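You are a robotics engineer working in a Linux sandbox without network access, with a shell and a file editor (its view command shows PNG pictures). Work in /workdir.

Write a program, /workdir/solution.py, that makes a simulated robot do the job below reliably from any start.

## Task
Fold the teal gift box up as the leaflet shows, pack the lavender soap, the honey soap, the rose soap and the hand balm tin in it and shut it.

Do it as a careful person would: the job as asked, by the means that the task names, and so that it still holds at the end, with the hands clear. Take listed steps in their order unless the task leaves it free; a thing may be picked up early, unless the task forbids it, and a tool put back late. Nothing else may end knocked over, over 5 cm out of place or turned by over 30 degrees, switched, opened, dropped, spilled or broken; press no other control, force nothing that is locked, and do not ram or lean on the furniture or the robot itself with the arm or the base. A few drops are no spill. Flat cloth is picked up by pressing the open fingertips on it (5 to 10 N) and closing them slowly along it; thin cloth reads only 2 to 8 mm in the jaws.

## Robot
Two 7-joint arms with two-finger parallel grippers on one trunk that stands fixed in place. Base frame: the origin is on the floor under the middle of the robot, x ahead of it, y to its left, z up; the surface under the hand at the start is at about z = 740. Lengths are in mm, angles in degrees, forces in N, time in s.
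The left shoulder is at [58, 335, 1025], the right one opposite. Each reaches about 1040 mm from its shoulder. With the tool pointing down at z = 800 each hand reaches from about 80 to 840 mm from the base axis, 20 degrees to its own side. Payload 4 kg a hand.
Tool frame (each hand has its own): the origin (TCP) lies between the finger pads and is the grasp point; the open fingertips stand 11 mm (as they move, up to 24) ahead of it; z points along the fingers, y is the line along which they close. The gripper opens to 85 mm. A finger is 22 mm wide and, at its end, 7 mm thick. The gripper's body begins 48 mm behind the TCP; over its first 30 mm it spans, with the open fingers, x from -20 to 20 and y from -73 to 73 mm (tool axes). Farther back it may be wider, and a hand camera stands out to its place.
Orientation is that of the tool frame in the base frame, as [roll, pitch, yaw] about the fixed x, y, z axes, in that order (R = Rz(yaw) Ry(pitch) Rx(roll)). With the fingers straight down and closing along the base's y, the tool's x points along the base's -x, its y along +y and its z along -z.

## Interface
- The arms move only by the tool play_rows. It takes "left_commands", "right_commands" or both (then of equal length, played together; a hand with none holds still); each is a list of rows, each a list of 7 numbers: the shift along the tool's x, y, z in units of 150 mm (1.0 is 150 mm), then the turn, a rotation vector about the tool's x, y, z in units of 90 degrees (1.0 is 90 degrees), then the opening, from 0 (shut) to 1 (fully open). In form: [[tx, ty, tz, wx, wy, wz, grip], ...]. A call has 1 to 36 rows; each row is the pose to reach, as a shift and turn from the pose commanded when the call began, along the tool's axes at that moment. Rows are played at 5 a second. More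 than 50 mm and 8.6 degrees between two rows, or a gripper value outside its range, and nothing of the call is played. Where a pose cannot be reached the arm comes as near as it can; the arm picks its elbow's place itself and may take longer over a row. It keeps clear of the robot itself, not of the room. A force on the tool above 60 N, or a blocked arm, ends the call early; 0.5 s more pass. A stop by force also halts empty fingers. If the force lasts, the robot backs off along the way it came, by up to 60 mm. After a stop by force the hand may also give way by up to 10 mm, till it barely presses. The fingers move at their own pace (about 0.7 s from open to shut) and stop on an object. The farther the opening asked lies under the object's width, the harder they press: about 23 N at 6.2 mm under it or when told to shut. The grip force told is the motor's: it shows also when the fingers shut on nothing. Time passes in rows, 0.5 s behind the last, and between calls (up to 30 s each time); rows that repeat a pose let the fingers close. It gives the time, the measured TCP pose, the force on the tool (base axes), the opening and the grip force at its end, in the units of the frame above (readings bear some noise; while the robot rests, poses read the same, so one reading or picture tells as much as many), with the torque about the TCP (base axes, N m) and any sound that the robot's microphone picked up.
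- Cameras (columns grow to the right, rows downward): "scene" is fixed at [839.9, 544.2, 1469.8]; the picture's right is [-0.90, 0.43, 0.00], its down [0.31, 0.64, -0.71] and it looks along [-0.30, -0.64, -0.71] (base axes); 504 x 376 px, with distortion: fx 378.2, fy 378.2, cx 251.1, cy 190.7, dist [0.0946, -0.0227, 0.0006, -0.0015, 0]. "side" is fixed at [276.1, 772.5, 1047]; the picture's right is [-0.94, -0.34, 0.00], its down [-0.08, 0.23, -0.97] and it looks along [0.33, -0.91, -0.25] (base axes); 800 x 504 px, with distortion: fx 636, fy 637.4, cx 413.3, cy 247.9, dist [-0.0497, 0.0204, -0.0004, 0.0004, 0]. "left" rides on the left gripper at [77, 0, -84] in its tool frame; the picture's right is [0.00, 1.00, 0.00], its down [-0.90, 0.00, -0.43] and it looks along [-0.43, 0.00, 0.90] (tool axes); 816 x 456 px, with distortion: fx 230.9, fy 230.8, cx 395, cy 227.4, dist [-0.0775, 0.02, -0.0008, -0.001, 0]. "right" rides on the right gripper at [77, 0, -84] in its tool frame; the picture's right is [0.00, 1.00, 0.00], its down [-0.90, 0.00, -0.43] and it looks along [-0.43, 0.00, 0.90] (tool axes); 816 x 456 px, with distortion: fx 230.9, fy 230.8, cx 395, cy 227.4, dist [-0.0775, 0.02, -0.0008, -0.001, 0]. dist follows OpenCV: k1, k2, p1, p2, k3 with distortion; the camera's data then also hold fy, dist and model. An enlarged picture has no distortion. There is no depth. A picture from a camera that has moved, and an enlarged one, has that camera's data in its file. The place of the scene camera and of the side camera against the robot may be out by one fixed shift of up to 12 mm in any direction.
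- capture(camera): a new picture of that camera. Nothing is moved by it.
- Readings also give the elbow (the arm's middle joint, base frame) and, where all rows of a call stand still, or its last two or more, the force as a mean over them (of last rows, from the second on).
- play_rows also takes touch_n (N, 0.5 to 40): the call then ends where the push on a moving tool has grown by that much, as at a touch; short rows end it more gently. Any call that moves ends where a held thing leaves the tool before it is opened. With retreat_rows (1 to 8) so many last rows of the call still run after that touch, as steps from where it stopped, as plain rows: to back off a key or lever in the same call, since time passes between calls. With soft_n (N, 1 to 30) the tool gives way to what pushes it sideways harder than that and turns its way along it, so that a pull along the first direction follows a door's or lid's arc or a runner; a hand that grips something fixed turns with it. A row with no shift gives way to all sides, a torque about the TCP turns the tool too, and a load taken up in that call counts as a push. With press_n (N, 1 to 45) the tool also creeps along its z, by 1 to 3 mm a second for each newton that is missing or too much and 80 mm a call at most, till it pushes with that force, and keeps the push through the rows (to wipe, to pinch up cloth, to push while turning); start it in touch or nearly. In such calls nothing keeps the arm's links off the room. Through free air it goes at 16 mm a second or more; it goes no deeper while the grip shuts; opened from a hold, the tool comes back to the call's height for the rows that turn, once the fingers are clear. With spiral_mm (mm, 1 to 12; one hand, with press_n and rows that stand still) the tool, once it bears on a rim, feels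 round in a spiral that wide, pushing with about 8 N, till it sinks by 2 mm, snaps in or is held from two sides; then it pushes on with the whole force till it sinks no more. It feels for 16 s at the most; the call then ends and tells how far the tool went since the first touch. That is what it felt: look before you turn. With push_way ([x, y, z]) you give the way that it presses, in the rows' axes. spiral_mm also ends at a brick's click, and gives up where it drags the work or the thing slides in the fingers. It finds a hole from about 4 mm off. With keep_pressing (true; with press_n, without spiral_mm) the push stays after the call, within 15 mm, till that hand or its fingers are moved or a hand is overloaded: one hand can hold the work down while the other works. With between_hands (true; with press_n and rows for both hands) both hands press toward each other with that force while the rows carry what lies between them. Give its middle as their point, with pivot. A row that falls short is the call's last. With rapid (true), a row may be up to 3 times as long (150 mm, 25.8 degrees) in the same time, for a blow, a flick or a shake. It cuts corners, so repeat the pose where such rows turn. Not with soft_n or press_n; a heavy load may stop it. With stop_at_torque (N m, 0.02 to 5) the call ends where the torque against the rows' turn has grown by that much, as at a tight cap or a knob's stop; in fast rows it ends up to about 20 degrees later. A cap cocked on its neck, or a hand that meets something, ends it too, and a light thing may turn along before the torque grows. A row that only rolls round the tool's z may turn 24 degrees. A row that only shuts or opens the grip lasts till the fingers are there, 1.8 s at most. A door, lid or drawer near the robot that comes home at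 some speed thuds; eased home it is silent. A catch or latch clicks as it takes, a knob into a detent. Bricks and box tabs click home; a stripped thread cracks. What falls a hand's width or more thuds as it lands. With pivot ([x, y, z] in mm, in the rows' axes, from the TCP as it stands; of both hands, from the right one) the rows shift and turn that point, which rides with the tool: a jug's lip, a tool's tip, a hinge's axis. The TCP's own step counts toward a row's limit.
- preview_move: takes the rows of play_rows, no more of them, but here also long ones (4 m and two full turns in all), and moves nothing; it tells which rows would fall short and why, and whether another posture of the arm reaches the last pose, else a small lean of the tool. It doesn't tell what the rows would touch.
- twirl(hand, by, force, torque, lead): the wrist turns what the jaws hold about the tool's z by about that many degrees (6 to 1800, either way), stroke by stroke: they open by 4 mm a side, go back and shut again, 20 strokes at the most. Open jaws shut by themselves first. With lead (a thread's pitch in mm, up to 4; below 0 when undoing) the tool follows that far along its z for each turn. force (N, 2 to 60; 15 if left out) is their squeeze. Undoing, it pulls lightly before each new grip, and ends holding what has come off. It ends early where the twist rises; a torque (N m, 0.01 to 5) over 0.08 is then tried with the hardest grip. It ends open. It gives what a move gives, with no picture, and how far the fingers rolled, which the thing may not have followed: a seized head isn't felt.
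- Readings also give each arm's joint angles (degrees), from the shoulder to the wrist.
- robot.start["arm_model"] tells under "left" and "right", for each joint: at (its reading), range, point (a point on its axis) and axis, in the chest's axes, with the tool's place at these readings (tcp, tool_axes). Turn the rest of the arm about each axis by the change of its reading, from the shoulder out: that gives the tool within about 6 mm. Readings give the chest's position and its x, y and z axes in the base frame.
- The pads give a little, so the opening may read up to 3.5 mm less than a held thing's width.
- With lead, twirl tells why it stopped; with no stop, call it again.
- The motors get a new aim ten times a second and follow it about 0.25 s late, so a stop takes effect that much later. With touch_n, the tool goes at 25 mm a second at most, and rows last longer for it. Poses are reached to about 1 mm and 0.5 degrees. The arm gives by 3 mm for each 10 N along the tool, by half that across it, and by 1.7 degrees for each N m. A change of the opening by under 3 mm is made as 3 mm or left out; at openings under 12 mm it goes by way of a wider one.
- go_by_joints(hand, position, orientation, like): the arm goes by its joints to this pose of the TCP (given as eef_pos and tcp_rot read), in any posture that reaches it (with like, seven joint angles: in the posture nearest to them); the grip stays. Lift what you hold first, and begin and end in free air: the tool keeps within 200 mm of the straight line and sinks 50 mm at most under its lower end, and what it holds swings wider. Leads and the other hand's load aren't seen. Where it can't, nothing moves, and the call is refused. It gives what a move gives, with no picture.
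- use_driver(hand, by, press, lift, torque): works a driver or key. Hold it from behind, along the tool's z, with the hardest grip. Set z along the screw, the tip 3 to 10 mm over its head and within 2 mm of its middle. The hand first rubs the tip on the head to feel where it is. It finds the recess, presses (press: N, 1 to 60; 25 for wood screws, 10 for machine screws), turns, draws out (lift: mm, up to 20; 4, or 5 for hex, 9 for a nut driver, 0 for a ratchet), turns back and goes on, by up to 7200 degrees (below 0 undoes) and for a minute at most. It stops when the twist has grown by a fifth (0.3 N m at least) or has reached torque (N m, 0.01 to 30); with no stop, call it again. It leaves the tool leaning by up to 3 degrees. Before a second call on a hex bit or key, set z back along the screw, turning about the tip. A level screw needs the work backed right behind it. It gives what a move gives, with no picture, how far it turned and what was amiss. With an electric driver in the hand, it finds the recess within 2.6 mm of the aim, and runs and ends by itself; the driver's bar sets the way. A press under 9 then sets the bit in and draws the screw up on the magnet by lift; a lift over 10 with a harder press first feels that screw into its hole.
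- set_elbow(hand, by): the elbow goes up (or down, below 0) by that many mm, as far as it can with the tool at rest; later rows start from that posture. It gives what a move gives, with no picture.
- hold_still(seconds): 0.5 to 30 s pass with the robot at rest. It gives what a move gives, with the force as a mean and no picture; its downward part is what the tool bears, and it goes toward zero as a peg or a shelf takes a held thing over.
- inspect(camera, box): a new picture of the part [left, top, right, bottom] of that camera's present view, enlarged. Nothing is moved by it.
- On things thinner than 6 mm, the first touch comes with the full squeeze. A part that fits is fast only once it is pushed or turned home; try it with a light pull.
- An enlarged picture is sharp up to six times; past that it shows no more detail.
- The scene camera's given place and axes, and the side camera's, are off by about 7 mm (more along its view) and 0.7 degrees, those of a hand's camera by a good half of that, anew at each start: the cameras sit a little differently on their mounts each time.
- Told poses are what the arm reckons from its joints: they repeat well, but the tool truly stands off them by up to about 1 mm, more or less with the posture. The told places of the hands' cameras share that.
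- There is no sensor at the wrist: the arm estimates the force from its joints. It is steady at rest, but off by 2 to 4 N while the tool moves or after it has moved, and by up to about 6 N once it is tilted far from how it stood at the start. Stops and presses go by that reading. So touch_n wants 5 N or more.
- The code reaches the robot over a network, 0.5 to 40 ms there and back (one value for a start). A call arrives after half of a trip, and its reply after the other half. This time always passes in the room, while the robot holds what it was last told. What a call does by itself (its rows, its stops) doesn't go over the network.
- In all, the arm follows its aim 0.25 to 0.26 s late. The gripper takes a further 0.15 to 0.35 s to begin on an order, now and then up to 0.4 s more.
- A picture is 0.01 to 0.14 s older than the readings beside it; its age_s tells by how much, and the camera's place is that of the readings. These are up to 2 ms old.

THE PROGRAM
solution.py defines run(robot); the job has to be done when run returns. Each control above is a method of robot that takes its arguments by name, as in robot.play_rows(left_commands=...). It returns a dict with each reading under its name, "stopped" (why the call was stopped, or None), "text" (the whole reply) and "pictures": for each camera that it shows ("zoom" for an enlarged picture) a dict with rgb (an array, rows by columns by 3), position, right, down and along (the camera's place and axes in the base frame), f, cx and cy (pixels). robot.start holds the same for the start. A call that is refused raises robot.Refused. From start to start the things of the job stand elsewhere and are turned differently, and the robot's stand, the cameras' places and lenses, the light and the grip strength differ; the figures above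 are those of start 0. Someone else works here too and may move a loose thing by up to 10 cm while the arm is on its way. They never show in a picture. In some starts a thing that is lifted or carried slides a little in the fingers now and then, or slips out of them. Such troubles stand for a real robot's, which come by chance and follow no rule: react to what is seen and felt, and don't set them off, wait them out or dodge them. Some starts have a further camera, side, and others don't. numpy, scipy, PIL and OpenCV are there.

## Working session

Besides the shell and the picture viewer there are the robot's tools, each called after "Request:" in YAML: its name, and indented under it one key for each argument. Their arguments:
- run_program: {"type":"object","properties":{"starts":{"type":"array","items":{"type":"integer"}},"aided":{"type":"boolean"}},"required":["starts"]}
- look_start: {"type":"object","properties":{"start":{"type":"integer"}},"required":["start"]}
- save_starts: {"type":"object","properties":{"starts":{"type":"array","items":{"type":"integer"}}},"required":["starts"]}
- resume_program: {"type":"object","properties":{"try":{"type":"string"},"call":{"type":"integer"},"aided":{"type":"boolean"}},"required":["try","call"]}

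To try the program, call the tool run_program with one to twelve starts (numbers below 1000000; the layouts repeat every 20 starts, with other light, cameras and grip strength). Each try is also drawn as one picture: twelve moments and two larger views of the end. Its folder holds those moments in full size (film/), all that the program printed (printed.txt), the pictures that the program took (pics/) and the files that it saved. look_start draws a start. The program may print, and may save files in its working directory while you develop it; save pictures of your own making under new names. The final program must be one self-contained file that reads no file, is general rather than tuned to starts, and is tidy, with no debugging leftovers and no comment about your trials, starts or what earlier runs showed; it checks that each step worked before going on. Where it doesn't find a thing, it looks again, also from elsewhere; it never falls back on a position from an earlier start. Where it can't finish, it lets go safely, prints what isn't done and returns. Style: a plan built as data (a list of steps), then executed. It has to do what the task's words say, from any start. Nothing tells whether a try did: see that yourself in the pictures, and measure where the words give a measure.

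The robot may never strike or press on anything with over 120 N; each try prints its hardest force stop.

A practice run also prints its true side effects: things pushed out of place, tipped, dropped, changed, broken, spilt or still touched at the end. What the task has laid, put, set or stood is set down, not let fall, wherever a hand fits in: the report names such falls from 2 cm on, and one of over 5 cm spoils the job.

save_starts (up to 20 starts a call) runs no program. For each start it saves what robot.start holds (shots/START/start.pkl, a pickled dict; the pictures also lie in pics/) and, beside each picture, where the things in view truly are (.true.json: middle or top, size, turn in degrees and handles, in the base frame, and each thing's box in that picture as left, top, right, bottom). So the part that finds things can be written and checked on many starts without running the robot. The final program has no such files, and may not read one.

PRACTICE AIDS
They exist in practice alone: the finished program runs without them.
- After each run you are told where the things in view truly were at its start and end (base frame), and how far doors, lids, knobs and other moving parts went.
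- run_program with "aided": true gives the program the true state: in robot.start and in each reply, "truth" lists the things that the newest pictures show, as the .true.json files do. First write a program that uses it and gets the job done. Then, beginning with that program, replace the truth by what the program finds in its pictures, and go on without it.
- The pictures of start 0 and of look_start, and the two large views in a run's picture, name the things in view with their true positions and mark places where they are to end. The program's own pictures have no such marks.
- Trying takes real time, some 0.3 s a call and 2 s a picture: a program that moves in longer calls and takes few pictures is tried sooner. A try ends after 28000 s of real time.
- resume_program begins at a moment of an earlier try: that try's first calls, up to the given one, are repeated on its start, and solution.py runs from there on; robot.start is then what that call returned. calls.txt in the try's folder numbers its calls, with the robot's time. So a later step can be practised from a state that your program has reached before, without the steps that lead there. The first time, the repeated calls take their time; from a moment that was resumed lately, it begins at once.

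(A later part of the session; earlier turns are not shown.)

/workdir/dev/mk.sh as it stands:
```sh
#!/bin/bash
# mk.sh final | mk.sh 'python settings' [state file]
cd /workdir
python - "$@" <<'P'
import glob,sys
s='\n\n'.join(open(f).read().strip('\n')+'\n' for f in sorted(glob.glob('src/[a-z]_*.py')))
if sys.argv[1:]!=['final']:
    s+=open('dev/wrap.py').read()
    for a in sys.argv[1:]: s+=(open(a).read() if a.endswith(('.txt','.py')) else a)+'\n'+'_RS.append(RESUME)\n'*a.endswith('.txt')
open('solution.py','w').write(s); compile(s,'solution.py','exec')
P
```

```bash
cd /workdir && cat src/h_fold.py; cat dev/wrap.py
```

```text
# ---------------------------------------------------------------- folding

Hold = namedtuple("Hold", "role tip camera opening lean newtons")
ON_FLOOR_FROM_BACK = Hold("back", (0, 35, CARD), TO_FRONT, 50, (0, 30), 35)
ON_FLOOR_FROM_FRONT = Hold("front", (0, 0, CARD), TO_ROBOT, 0, (0, -15), 22)
ON_LID = Hold("front", (0, 135, CARD), TO_BACK, 50, (0, -30), 35)
ON_FRONT_WALL = Hold("front", (0, -67.7, 51), TO_FRONT, 0, (0, -28), 20)
STIFFNESS = 1.7


def front_angles(wall, top, inner):
    return {"front wall": wall, "wall top": top, "inner wall": inner}


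LOCKED = {**front_angles(89.5, 89.5, 90), "near side": 89.5, "far side": 89.5, "near front ear": 90, "far front ear": 90}


def bent(name, angle):
    """The angles of the creases when a panel stands at this angle to the table; the inner wall hangs on two."""
    return front_angles(0, angle / 2, angle / 2) if name == "inner wall" else {name: angle}


def sprung(name, angle):
    """The same while it is lifted by its edge. If the front wall may rise a little, the wall top gives first."""
    wall, inner = np.interp(angle, [0, 33, 37, 50], [0, 11, 7, 0]), np.interp(angle, [0, 33, 37], [0, 11, 15])
    return front_angles(wall, angle - wall - inner, inner) if name == "inner wall" else {name: angle}


def length_of(name):
    panel = PANELS[name]
    return 45.5 if name == "inner wall" else ((panel.outline - panel.hinge[:2]) @ panel.outward[:2]).max()


def free_edge(name, along, angles):
    return outer_face(name, angles, length_of(name), along)[0]


class Folder(Packer):
    """Folds the box. Card springs back, so each crease is bent well past the angle that it is to keep."""

    def __init__(self, robot):
        super().__init__(robot)
        self.held = None

    def let_go(self):
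        """Takes the holding hand off the box."""
        if self.held:
            hand, self.held = self.hand(self.held.role), None
            aim = self.arms.aim[hand]
            self.arms.move(hand, aim.shifted(UP * 25).opened(aim.opening + 10 * bool(aim.opening)), mm=8)
            self.arms.sync(hand)
            self.arms.move(hand, self.arms.aim[hand].raised(100))

    def back_off(self):
        """Frees both hands, wherever a step has left them."""
        if self.arms.carrying:
            self.put_back()
        for hand in HANDS:
            if not (self.held and hand == self.hand(self.held.role)):
                self.arms.sync(hand)
                self.arms.grip(hand, min(self.arms.width(hand) + 12, 85))
                aim = self.arms.aim[hand]
                self.arms.move(hand, aim.shifted(-np.clip(TABLE + 110 - aim.tip[2], 0, 80) * aim.R[:, 2]), mm=12)
        self.let_go()

    def hold(self, hold):
        """Presses the box on the table with one hand and keeps it so; with None, leaves it alone."""
        if hold == self.held:
            return
        self.let_go()
        if hold is None:
            return
        hand = self.hand(hold.role)
        self.step_aside(HANDS[hand == "left"])

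        def above(height):
            return self.pose(hold.tip + UP * height, hold.camera, hold.opening, hold.lean)

        self.travel(hand, above(100 - hold.tip[2]))
        self.look()
        self.arms.go(hand, above(100 - hold.tip[2]), above(16), mm=25)
        if not self.arms.touch(hand, -UP * 26):
            raise Trouble("there is nothing under the holding hand")
        self.held = hold
        self.arms.press(hand, -UP, hold.newtons, [self.arms.aim[hand]] * 6, keep_pressing=True)
        self.look()

    def brace(self, push):
        """Lets the holding hand lean against a push that the box is about to get."""
        hand = self.hand(self.held.role)
        spare = self.arms.force(hand) * [1, 1, 0] - push
        self.arms.press(hand, -UP, self.held.newtons, [self.arms.aim[hand].shifted(spare / STIFFNESS)] * 4, keep_pressing=True)

    def lifted(self, name):
        """The angle between a panel and the table."""
        return sum(self.box.angles[own] for own in (front_angles(0, 0, 0) if name == "inner wall" else [name]))

    def lift(self, role, name, along, camera, newtons, last):
        """Lifts a lying panel by the friction of one finger's pad on its edge, so that fingers can get behind it."""
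        hand, outward = self.hand(role), PANELS[name].outward
        inward = self.box.way(*-outward)

        def pad(angle, push, height):
            edge = free_edge(name, along, sprung(name, angle)) - push * outward
            edge[2] += height - free_edge(name, along, sprung(name, first))[2]
            return self.pose(edge - 30 * (outward * cos(6) - UP * sin(6)), camera, 60, 6 * outward[:2])

        if self.lifted(name) >= 10:
            return
        for gap, off_table in ((4, 0.3), (7, -3)):
            first = max(self.lifted(name), 0)
            self.brace(8 * inward)
            self.travel(hand, pad(first, -gap, 7))
            self.unsure = tuple(bent(name, 0))
            self.arms.touch(hand, -UP * 13, 5, 1)
            level = self.arms.aim[hand].tip[2] - pad(first, 0, 0).tip[2]
            low = min(level, 2.5) - 1.7 if level > -2.5 else off_table
            self.arms.move(hand, pad(first, -gap, low))
            idle = self.arms.force(hand)
            self.arms.move(hand, pad(first, 12, low), mm=2.5)
            felt = (idle - self.arms.force(hand)) @ inward
            push = 12 + np.clip((newtons - felt) / STIFFNESS, -5, 7)
            self.arms.move(hand, pad(first, push, low), mm=2)
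            self.arms.move(hand, *[pad(angle, np.interp(angle, [0, 20, 50], [push, push, 8]), low)
                                   for angle in span(first + 1.5, last, 3)])
            self.arms.wait(1)
            self.arms.move(hand, pad(last, -12, low), pad(last, -12, low).raised(100), mm=15)
            self.box = self.box.folded(bent(name, 15))
            self.look()
            if self.lifted(name) >= 7:
                return
        raise Trouble("the %s slipped off the finger" % name)

    def get_behind(self, hand, name, along):
        """Puts the shut fingers behind a lifted panel and raises it to 55 degrees."""
        outward, first = PANELS[name].outward, self.lifted(name)

        def behind(angle, gap):
            edge = free_edge(name, along, bent(name, angle))
            return self.pose(edge + (11 + gap) * outward - UP * 11, outward[:2]).raised(1)

        self.travel(hand, behind(first, 10))
        self.unsure = tuple(bent(name, 0))
        self.arms.move(hand, *[behind(angle, -3) for angle in span(first, max(first, 55), 4)], mm=5)

    def fold_up(self, role, name, along, over, dwell, wanted):
        """Stands a lifted panel up and bends it over to the angle `over`."""
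        hand, panel, length = self.hand(role), PANELS[name], length_of(name)
        hinge = panel.hinge * [1, 1, 0] + along * abs(panel.outward[[1, 0, 2]])
        height = length * sin(55)

        def at(out, z):
            return self.pose(hinge + (out + 11) * panel.outward + UP * z, panel.outward[:2])

        self.get_behind(hand, name, along)
        if over < 120:
            sweep = [at(CARD / 2 + height / np.tan(np.radians(over)), height)]
        else:
            low = CARD - 0.2 + length * sin(over)
            sweep = [at(-0.6 * length, low), at(length * cos(over) - 7, low)]
        self.arms.move(hand, at(CARD / 2, height), *sweep, mm=4)
        self.arms.wait(dwell)
        self.arms.move(hand, self.arms.aim[hand].shifted(UP * 12), at(-5, length + 12), at(25, length + 45), mm=10)
        self.check({name: wanted})

    def turn_in(self, role, name, over, wanted):
        """Swings an ear of a standing side in across the end of the floor."""
        hand, panel = self.hand(role), PANELS[name]
        across = np.sign(panel.hinge[0])
        front = role == "front"

        def push(angle, gap=0.0):
            point, normal = outer_face(name, {panel.parent: 90, name: angle}, 42 if front else 37)
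            return self.against((vec(*point[:2], 9), normal), (across, 0) if front else TO_ROBOT,
                                front * np.interp(angle, [0, 70], [0, 14]) * normal[:2], gap)

        first = min(self.box.angles[name] - 15, 60) if self.box.angles[name] > 40 else -28
        self.travel(hand, push(first, 8))
        self.unsure = (name,)
        self.arms.move(hand, *[push(angle) for angle in span(first, over, 9)], mm=12)
        self.arms.wait(3)
        self.arms.move(hand, *[push(angle) for angle in span(over - 12, 62, 14)], push(62).raised(95), mm=15)
        self.check({name: wanted})

    def raise_front(self):
        """Rolls the front wall up against the ears, with the wall top and the inner wall bent after it."""
        hand = self.hand("front")

        def fingers(edge):
            return self.pose(edge + vec(0, -11, 0), TO_FRONT)

        def on_inner(wall, bend, out):
            return outer_face("inner wall", front_angles(wall, bend, bend), out)[0]

        self.get_behind(hand, "inner wall", 0)
        self.arms.move(hand, *[fingers(on_inner(wall, 45, 31)) for wall in span(0, 90, 6)], mm=7)
        self.arms.wait(3)
        back = [fingers(on_inner(wall, bend, 31)) for wall, bend in zip(span(85, 45, 8), span(42, 18, 4.8))]
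        self.arms.move(hand, *back, fingers(vec(0, -150, 110)), mm=12)
        self.box = self.box.folded(front_angles(50, 35, 4))
        self.check({"front wall": (30, 50, 92)})

    def tuck_front(self):
        """Folds the inner wall down over the ears and pinches it against them, so that its tabs find their slots."""
        hand = self.hand("front")
        wall, top, inner = (self.box.angles[name] for name in front_angles(0, 0, 0))

        def push(wall, top, gap=0.0):
            return self.against(outer_face("inner wall", front_angles(wall, top, inner), 28), TO_ROBOT,
                                gap=gap, opening=60, finger=TO_BACK)

        def pinch(inside, height, opening):
            return self.pose((0, inside - opening / 2, height), TO_ROBOT, opening)

        def bend(angle):
            (_, inside, height), _ = outer_face("inner wall", front_angles(90, 90, angle),
                                                np.interp(angle, [0, 45, 70], [26, 28, 38]))
            return pinch(inside, height, inside + 68 + np.interp(angle, [0, 10, 30], [26, 22, 0]))

        self.travel(hand, push(wall - 8, top - 7, 10).shifted(UP * 40), 110)
        self.unsure = tuple(front_angles(0, 0, 0))
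        self.arms.move(hand, push(wall - 8, top - 7, 10), *[push(angle, top) for angle in span(wall, 90, 5)],
                       *[push(90, angle) for angle in span(top, 90 - inner, 7.5)], mm=8)
        self.arms.move(hand, *[bend(angle) for angle in span(5, 70, 5) for _ in (0, 1)], mm=8)
        for low in (12, 9, 15):
            self.arms.move(hand, pinch(-42, low, 26), pinch(-42, low, 26), pinch(-46, low, 22), mm=3)
            self.arms.move(hand, *[pinch(-57 - 7 * t, low + 7 * t, 0) for t in np.linspace(0, 1, 12)])
            if self.arms.grip(hand, 0) < 12:
                self.arms.move(hand, self.arms.aim[hand].shifted(-UP * 10), mm=3)
                break
        self.arms.grip(hand, 30)
        self.arms.move(hand, self.arms.aim[hand].raised(70), mm=15)
        self.arms.go(hand, self.pose((0, -150, 110), TO_ROBOT))
        self.box = self.box.folded(LOCKED)
        self.check({"front wall": (82, 90, 98)})

    def lock_front(self):
        """Presses on the wall top until the inner wall's tabs have clicked into the floor."""
        hand = self.hand("front")
        for newtons in (26, 35, 44):
            self.travel(hand, self.pose((0, -61, 66), TO_ROBOT), 66)
            self.arms.touch(hand, -UP * 20)
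            self.arms.press(hand, -UP, newtons, [self.arms.aim[hand]] * 8)
            self.arms.move(hand, self.arms.aim[hand].shifted(UP * 30), mm=10)
            self.arms.sync(hand)
            if self.arms.clicks:
                self.box, self.firm = self.box.folded(LOCKED), tuple(LOCKED)
                return
        raise Trouble("the tabs did not click")

    def raise_back(self):
        """Lifts the lid by a wing until the fingers fit under it, then pushes the back wall upright."""
        hand = self.hand("back")

        def on_wing(wall, opening, away=0.0):
            lid = np.interp(wall, [0, 15], [0, 9])
            point, normal = outer_face("lid", {"back wall": wall, "lid": lid}, 76, 96)
            pose = self.pose(point - 16.4 * normal, TO_FRONT, opening, (0, 28 - wall - lid))
            return pose.shifted(-away * pose.R[:, 2])

        def under_lid(wall):
            return self.against(outer_face("lid", {"back wall": wall}, 102), TO_FRONT,
                                (0, np.interp(wall, [40, 90], [50, 30])))

        self.unsure = ("back wall",)
        if self.box.angles["back wall"] < 12:
            self.travel(hand, on_wing(0, 56, 70))
            self.arms.go(hand, on_wing(0, 56), mm=20)
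            self.arms.grip(hand, 0)
            self.arms.move(hand, *[on_wing(wall, 0) for wall in span(2.5, 42.5, 2.5)], mm=10)
            self.arms.wait(2)
            self.arms.move(hand, *[on_wing(wall, 0) for wall in span(38, 20, 3)], mm=12)
            self.arms.grip(hand, 56)
            self.arms.move(hand, on_wing(20, 56, 55), mm=25)
        behind = under_lid(9).shifted(self.box.way(0, 60, 0))
        self.arms.go(hand, behind.raised(150), behind, under_lid(9), mm=30)
        self.arms.move(hand, *[under_lid(wall) for wall in span(12, 99, 3)], mm=10)
        self.arms.wait(3)
        self.arms.move(hand, *[under_lid(wall) for wall in span(93, 36, 6)], mm=20)
        self.arms.move(hand, self.arms.aim[hand].shifted(self.box.way(0, 70, 0)))
        self.box, self.firm = self.box.folded({"lid": 2}), (*LOCKED, "lid")
        self.check({"back wall": (28, 44, 95)})

    def shut(self):
        """Brings the lid over with one hand while the other steers its flap in behind the inner wall."""
        hand, helper = self.hand("back"), self.hand("front")
        heel = vec(0, 67.5, 32)

        def on_lid(wall, lid, gap=0.0):
            face = outer_face("lid", {"back wall": wall, "lid": lid}, np.interp(wall + lid, [60, 100], [102, 74]))
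            if lid <= 55:
                return self.against(face, TO_ROBOT, (0, 45), gap, 85, TO_FRONT).raised(42)
            lean = np.degrees(np.arcsin((face[0] - heel) @ face[1] / 85)) + 90 - lid
            return self.pose(heel + 42.5 * vec(0, -cos(lean), sin(lean)), TO_ROBOT, 85, (0, lean))

        def on_flap(lid, flap, gap=0.0):
            out = np.interp(lid, [64, 78], [32, 13])
            point, normal = outer_face("flap", {"back wall": 90, "lid": lid, "flap": flap}, out)
            return self.pose(point + gap * normal - 11 * vec(0, cos(28), sin(28)), TO_FRONT, 0, (0, -28))

        def draw_back(*shifts):
            self.arms.move(helper, *[self.arms.aim[helper].shifted(self.box.way(*by)) for by in shifts], mm=8)
            self.arms.sync(helper)

        first, bend = self.box.angles["back wall"] - 8, np.clip(self.box.angles["lid"], 6, 46)
        self.travel(hand, on_lid(first, bend - 6, 15).shifted(self.box.way(0, 40, 0)), 130)
        self.unsure = ("back wall", "lid", "flap")
        self.arms.move(hand, *[on_lid(wall, bend) for wall in span(first, 88, 5)],
                       *[on_lid(90, lid) for lid in span(bend + 4, 50, 4)], mm=12)
        self.held = None
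        draw_back((0, -14, 10), (0, -50, 20))
        self.arms.move(hand, *[on_lid(90, lid) for lid in span(52, 60, 2)], mm=12)
        self.arms.go(helper, on_flap(60, 45, 10).shifted(self.box.way(0, -30, 0)), on_flap(60, 45, 10), mm=25)
        self.arms.move(helper, *[on_flap(60, flap) for flap in span(50, 114, 6)], mm=8)
        lids = span(61, 78, 1)
        self.arms.together({hand: [on_lid(90, lid) for lid in lids],
                            helper: [on_flap(lid, np.interp(lid, [72, 78], [114, 106])) for lid in lids]})
        draw_back((0, -15, 4), (0, -100, 30))
        self.arms.move(hand, *[on_lid(90, lid) for lid in span(80, 91, 1)], mm=12)
        self.arms.wait(6)
        self.arms.move(hand, self.arms.aim[hand].shifted(self.box.way(0, 6, 10)), mm=2)
        self.arms.move(hand, self.arms.aim[hand].shifted(self.box.way(0, 70, 100)), mm=12)
        self.arms.wait(4)
        self.box = self.box.folded({"back wall": 89, "flap": 87, "near back ear": 90, "far back ear": 90})
        self.check({"lid": (84, 91, 100)})

    def clear_hands(self):
        self.arms.together({hand: [self.arms.aim[hand].raised(220)] for hand in HANDS})


# ======== debug wrapper
import pickle as _pk, traceback as _tb, time as _time
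_print=print
def print(*a,**k):
    with open('log.txt','a') as f: _print(*a,file=f)
    if str(a[0]).lstrip().startswith(('TROUBLE','Not done','Done','Could','^')): _print(*a)
TRUTH={}; _N=[0]; VERB=[False]; SNAP=[False]
def _truth(r):
    for t in r.get('truth',[]) or []: TRUTH[t['name'].replace('teal gift box ','')]=t
def _short(n): return ''.join(w[0] for w in n.split())+'g'*n.endswith('wing') if ' ' in n else n[:3]
class _Spy:
    def __init__(s,r): s._r=r; s.start=r.start; s.Refused=r.Refused; s.n=0; s.last=r.start; s.stop=0
    def __getattr__(s,k):
        def f(**kw):
            r=getattr(s._r,k)(**kw); s.n+=1; _truth(r)
            if k in('capture','inspect'): s.pic=r; return r
            s.last=r
            for h in HANDS:
                j=r[h+'_joint angles']
                if max(abs(j[6]),abs(j[4]),abs(j[2]),abs(j[0]))>166 or abs(j[5])>110 or j[3]>140:
                    if (_STEP[0],h) not in _JW: _JW.add((_STEP[0],h)); print('   joints',h,np.round(j).astype(int).tolist(),'#%d'%s.n)
            odd=[l[:170] for l in r['text'].split('\n') if not l.startswith(('chest','left_','right_','t:')) and 'joints allow' not in l and 'changed by as much as was asked' not in l and l.strip()]
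            hs=[h for h in HANDS if h+'_commands' in kw or kw.get('hand')==h]
            big=[h for h in hs if np.linalg.norm(r[h+'_wrist_force'])>25 and 'press_n' not in kw]
            if VERB[0] or (odd and not (len(odd)==1 and 'touch' in odd[0])) or big:
                o=f"   #{s.n} t={r['t']:.0f}"
                for h in hs:
                    p=vec(*r[h+'_eef_pos']); R=Rotation.from_euler('xyz',r[h+'_tcp_rot'],degrees=True).as_matrix()
                    p=p+R[:,2]*finger_reach(r[h+'_grip_width']); b=JOB[0].box if JOB else None
                    o+=f" {h[0].upper()}{np.round(b.local(p) if b else p,1).tolist()} F{np.round(r[h+'_wrist_force']).astype(int).tolist()} w{r[h+'_grip_width']:.0f}".replace(', ',' ')
                print(o,'|'.join(odd))
            if SNAP[0] and k=='play_rows': snap(JOB[0],'c',*FILM_AT)
            return r
        return f
JOB=[]; _JW=set()
def _tname(n,mirror):
    if n=='flap': return 'lid flap'
    n=n.replace('near ','left ' if mirror>0 else 'right ').replace('far ','right ' if mirror>0 else 'left ')
    return n.replace('wing','lid wing')
def _report(J,tag):
    b=J.box; t=TRUTH.get('teal gift box'); o=f'  {tag} #{J.robot.n} at {np.round(b.centre[:2]).tolist()} {b.yaw:.1f}'
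    if t: o+=f" err {np.round(b.centre[:2]-t['centre'][:2],1).tolist()} {wrap(b.yaw-t['yaw']):.1f}"+(f" TILT {t['tilt']}" if t['tilt'] else '')
    for n,a in b.angles.items():
        tr=TRUTH.get(_tname(n,b.mirror),{}).get('now')
        key=(round(a/3),None if tr is None else round(tr/3))
        if _LAST.get(n,(0,0))!=key and (abs(a)>1 or abs(tr or 0)>1): o+=f" {_short(n)}={a:.0f}"+('' if tr is None else f'/{tr:.0f}')
        _LAST[n]=key
    print(o.replace(', ',' '))
_LAST={}
def snap(J,tag,at=(0,0,30),mm=420,cam='side'):
    if not RESUME and 'side' not in J.robot.start['pictures']: cam='scene'
    pic=J.robot.start['pictures'].get(cam) or _CAM.get(cam)
    if pic is None:
        try: pic=_CAM[cam]=J.robot.capture(camera=cam)['pictures'][cam]
        except J.robot.Refused: return snap(J,tag,at,mm,'scene')
    P=J.box.at(at); u,v=View(cam,pic).project(P); H,W=pic['rgb'].shape[:2]
    w=min(W,mm*pic['f']/np.linalg.norm(P-pic['position'])); h=w*H/W
    u=np.clip(u,w/2,W-w/2); v=np.clip(v,h/2,H-h/2)
    r=J.robot.inspect(camera=cam,box=[int(u-w/2),int(v-h/2),int(u+w/2),int(v+h/2)])
    cv2.imwrite('z%03d_%s.png'%(J.robot.n,tag),r['pictures']['zoom']['rgb'][...,::-1])
    if 'truth' in r and tag=='c': print('      true',' '.join('%s=%.0f'%(_short(n),t) for n in PANELS for t in [TRUTH.get(_tname(n,J.box.mirror),{}).get('now')] if t is not None and abs(t-_PREV.get(n,0))>1.5 and _PREV.update({n:t}) is None))
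    elif 'truth' in r: _report(J,'snap '+tag)
_CAM={}; _PREV={}
_look=Bench.look; _views=Bench.views
def _dviews(J,*c):
    J._v=_views(J,*c); return J._v
def _dlook(J,*a,**k):
    prior=J.box; loose=J.unsure
    try: return _look(J,*a,**k)
    finally:
        _report(J,'look(%s)'%','.join(_INL)); _INL.clear()
        _pk.dump((prior.centre,prior.yaw,prior.mirror,prior.angles,loose,J.mounts,J.robot.n,dict(TRUTH),J.box.centre,J.box.yaw,J.box.angles),open('look%03d.pkl'%J.robot.n,'wb'))
Bench.look=_dlook; Bench.views=_dviews
_fo=fit_outline; _INL=[]
def fit_outline(*a):
    u,e=_fo(*a); _INL.append('%d/%d'%((abs(e)<1.5).sum(),len(e))); return u,e
_spot=spot_item
def spot_item(views,item,middle,reach,*a):
    r=_spot(views,item,middle,reach,*a); n=[k for k,v in [*ITEMS.items(),*UPTURNED.items()] if v is item][0]; t=TRUTH.get(n)
    if reach[0]!=130 or r.score<.5: print(f"  spot {n[:4]} {np.round(r.place[:2]).tolist()} {r.yaw:.0f} s={r.score:.2f}"+(f" err {np.round(r.place[:2]-t['centre'][:2]).tolist()} {wrap(r.yaw-t['yaw'],180):.0f} z{t['centre'][2]:.0f} tilt{t['tilt']}" if t else ''))
    return r
def _state(J):
    d={k:v for k,v in vars(J).items() if k not in('robot','arms','_v')}
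    def plain(v):
        if isinstance(v,Box): return 'Box(%r,%r,%r,%r)'%(v.centre.tolist(),v.yaw,v.mirror,{k:float(x) for k,x in v.angles.items()})
        if isinstance(v,Pose): return 'Pose(%r,np.array(%r),%r)'%(v.p.tolist(),v.R.tolist(),v.opening)
        if isinstance(v,Sighting): return 'Sighting(vec(*%r),%r,%r)'%(v.place.tolist(),float(v.yaw),float(v.score))
        if isinstance(v,np.ndarray): return 'np.array(%r)'%v.tolist()
        if isinstance(v,list): return '['+','.join(map(plain,v))+']'
        if isinstance(v,dict): return '{'+','.join('%r:%s'%(k,plain(x)) for k,x in v.items())+'}'
        if isinstance(v,(np.floating,float)): return 'float(%r)'%str(v)
        return repr(v)
    return '(%s,%s)'%(plain(d),plain(J.arms.aim))
_init=Folder.__init__
def _dinit(J,robot):
    _init(J,robot); JOB.append(J)
    if RESUME:
        vars(J).update(RESUME[2][0]); J.arms.aim=RESUME[2][1]; robot.n=RESUME[1]
Folder.__init__=_dinit
_carry=carry_out
def carry_out(J,st):
    i=_PLAN.index(st); _STEP[0]=i
    print(f"[{i}] {st.what} #{J.robot.n} t={J.robot.last['t']:.0f} wall={_time.time()-_T0:.0f}")
    open('state%02d_%d.txt'%(i,J.robot.n),'w').write('RESUME=(%d,%d,%s)\n'%(i,J.robot.n,_state(J)))
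    VERB[0]=i in VERBOSE_STEPS or i in FILM_STEPS; SNAP[0]=i in FILM_STEPS
    r=_carry(J,st)
    if i in SNAP_STEPS: snap(J,'s%02d'%i)
    return r
_attempt=attempt
def attempt(J,what,*a):
    try: ok=_attempt(J,what,*a)
    except Exception:
        print('TROUBLE crash '+_tb.format_exc()[-700:]); raise
    if not ok:
        print('   ^ step %d call #%d'%(_STEP[0],J.robot.n))
        if J.box and not QUIET: snap(J,'fail')
    return ok
_T0=_time.time(); RESUME=None; VERBOSE_STEPS=(); FILM_STEPS=(); FILM_AT=((0,-60,40),260); SNAP_STEPS=(); LAST_STEP=99; _STEP=[0]; QUIET=False
_run=run; _RS=[]
def run(robot):
    global PLAN,_PLAN,RESUME
    RESUME=min(_RS,key=lambda r:sum(np.linalg.norm(r[2][1][h].p-robot.start[h+'_eef_pos']) for h in HANDS)) if robot.start['t']>0 else None
    _PLAN=PLAN; PLAN=PLAN[RESUME[0] if RESUME else 0:LAST_STEP+1]
    robot=_Spy(robot); _truth(robot.start)
    return _run(robot)
```

```bash
cd /workdir && rm -rf src_066 && cp -r src src_066 && dev/mk.sh final && wc solution.py && python -m pyflakes solution.py 2>&1 | head; awk 'length>120{print FILENAME": "FNR": "length}' solution.py
```

```text
 1373  7919 67396 solution.py
python3.13: No module named pyflakes
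solution.py: 310: 122
solution.py: 562: 126
solution.py: 858: 123
solution.py: 931: 121
solution.py: 992: 121
solution.py: 1069: 127
```

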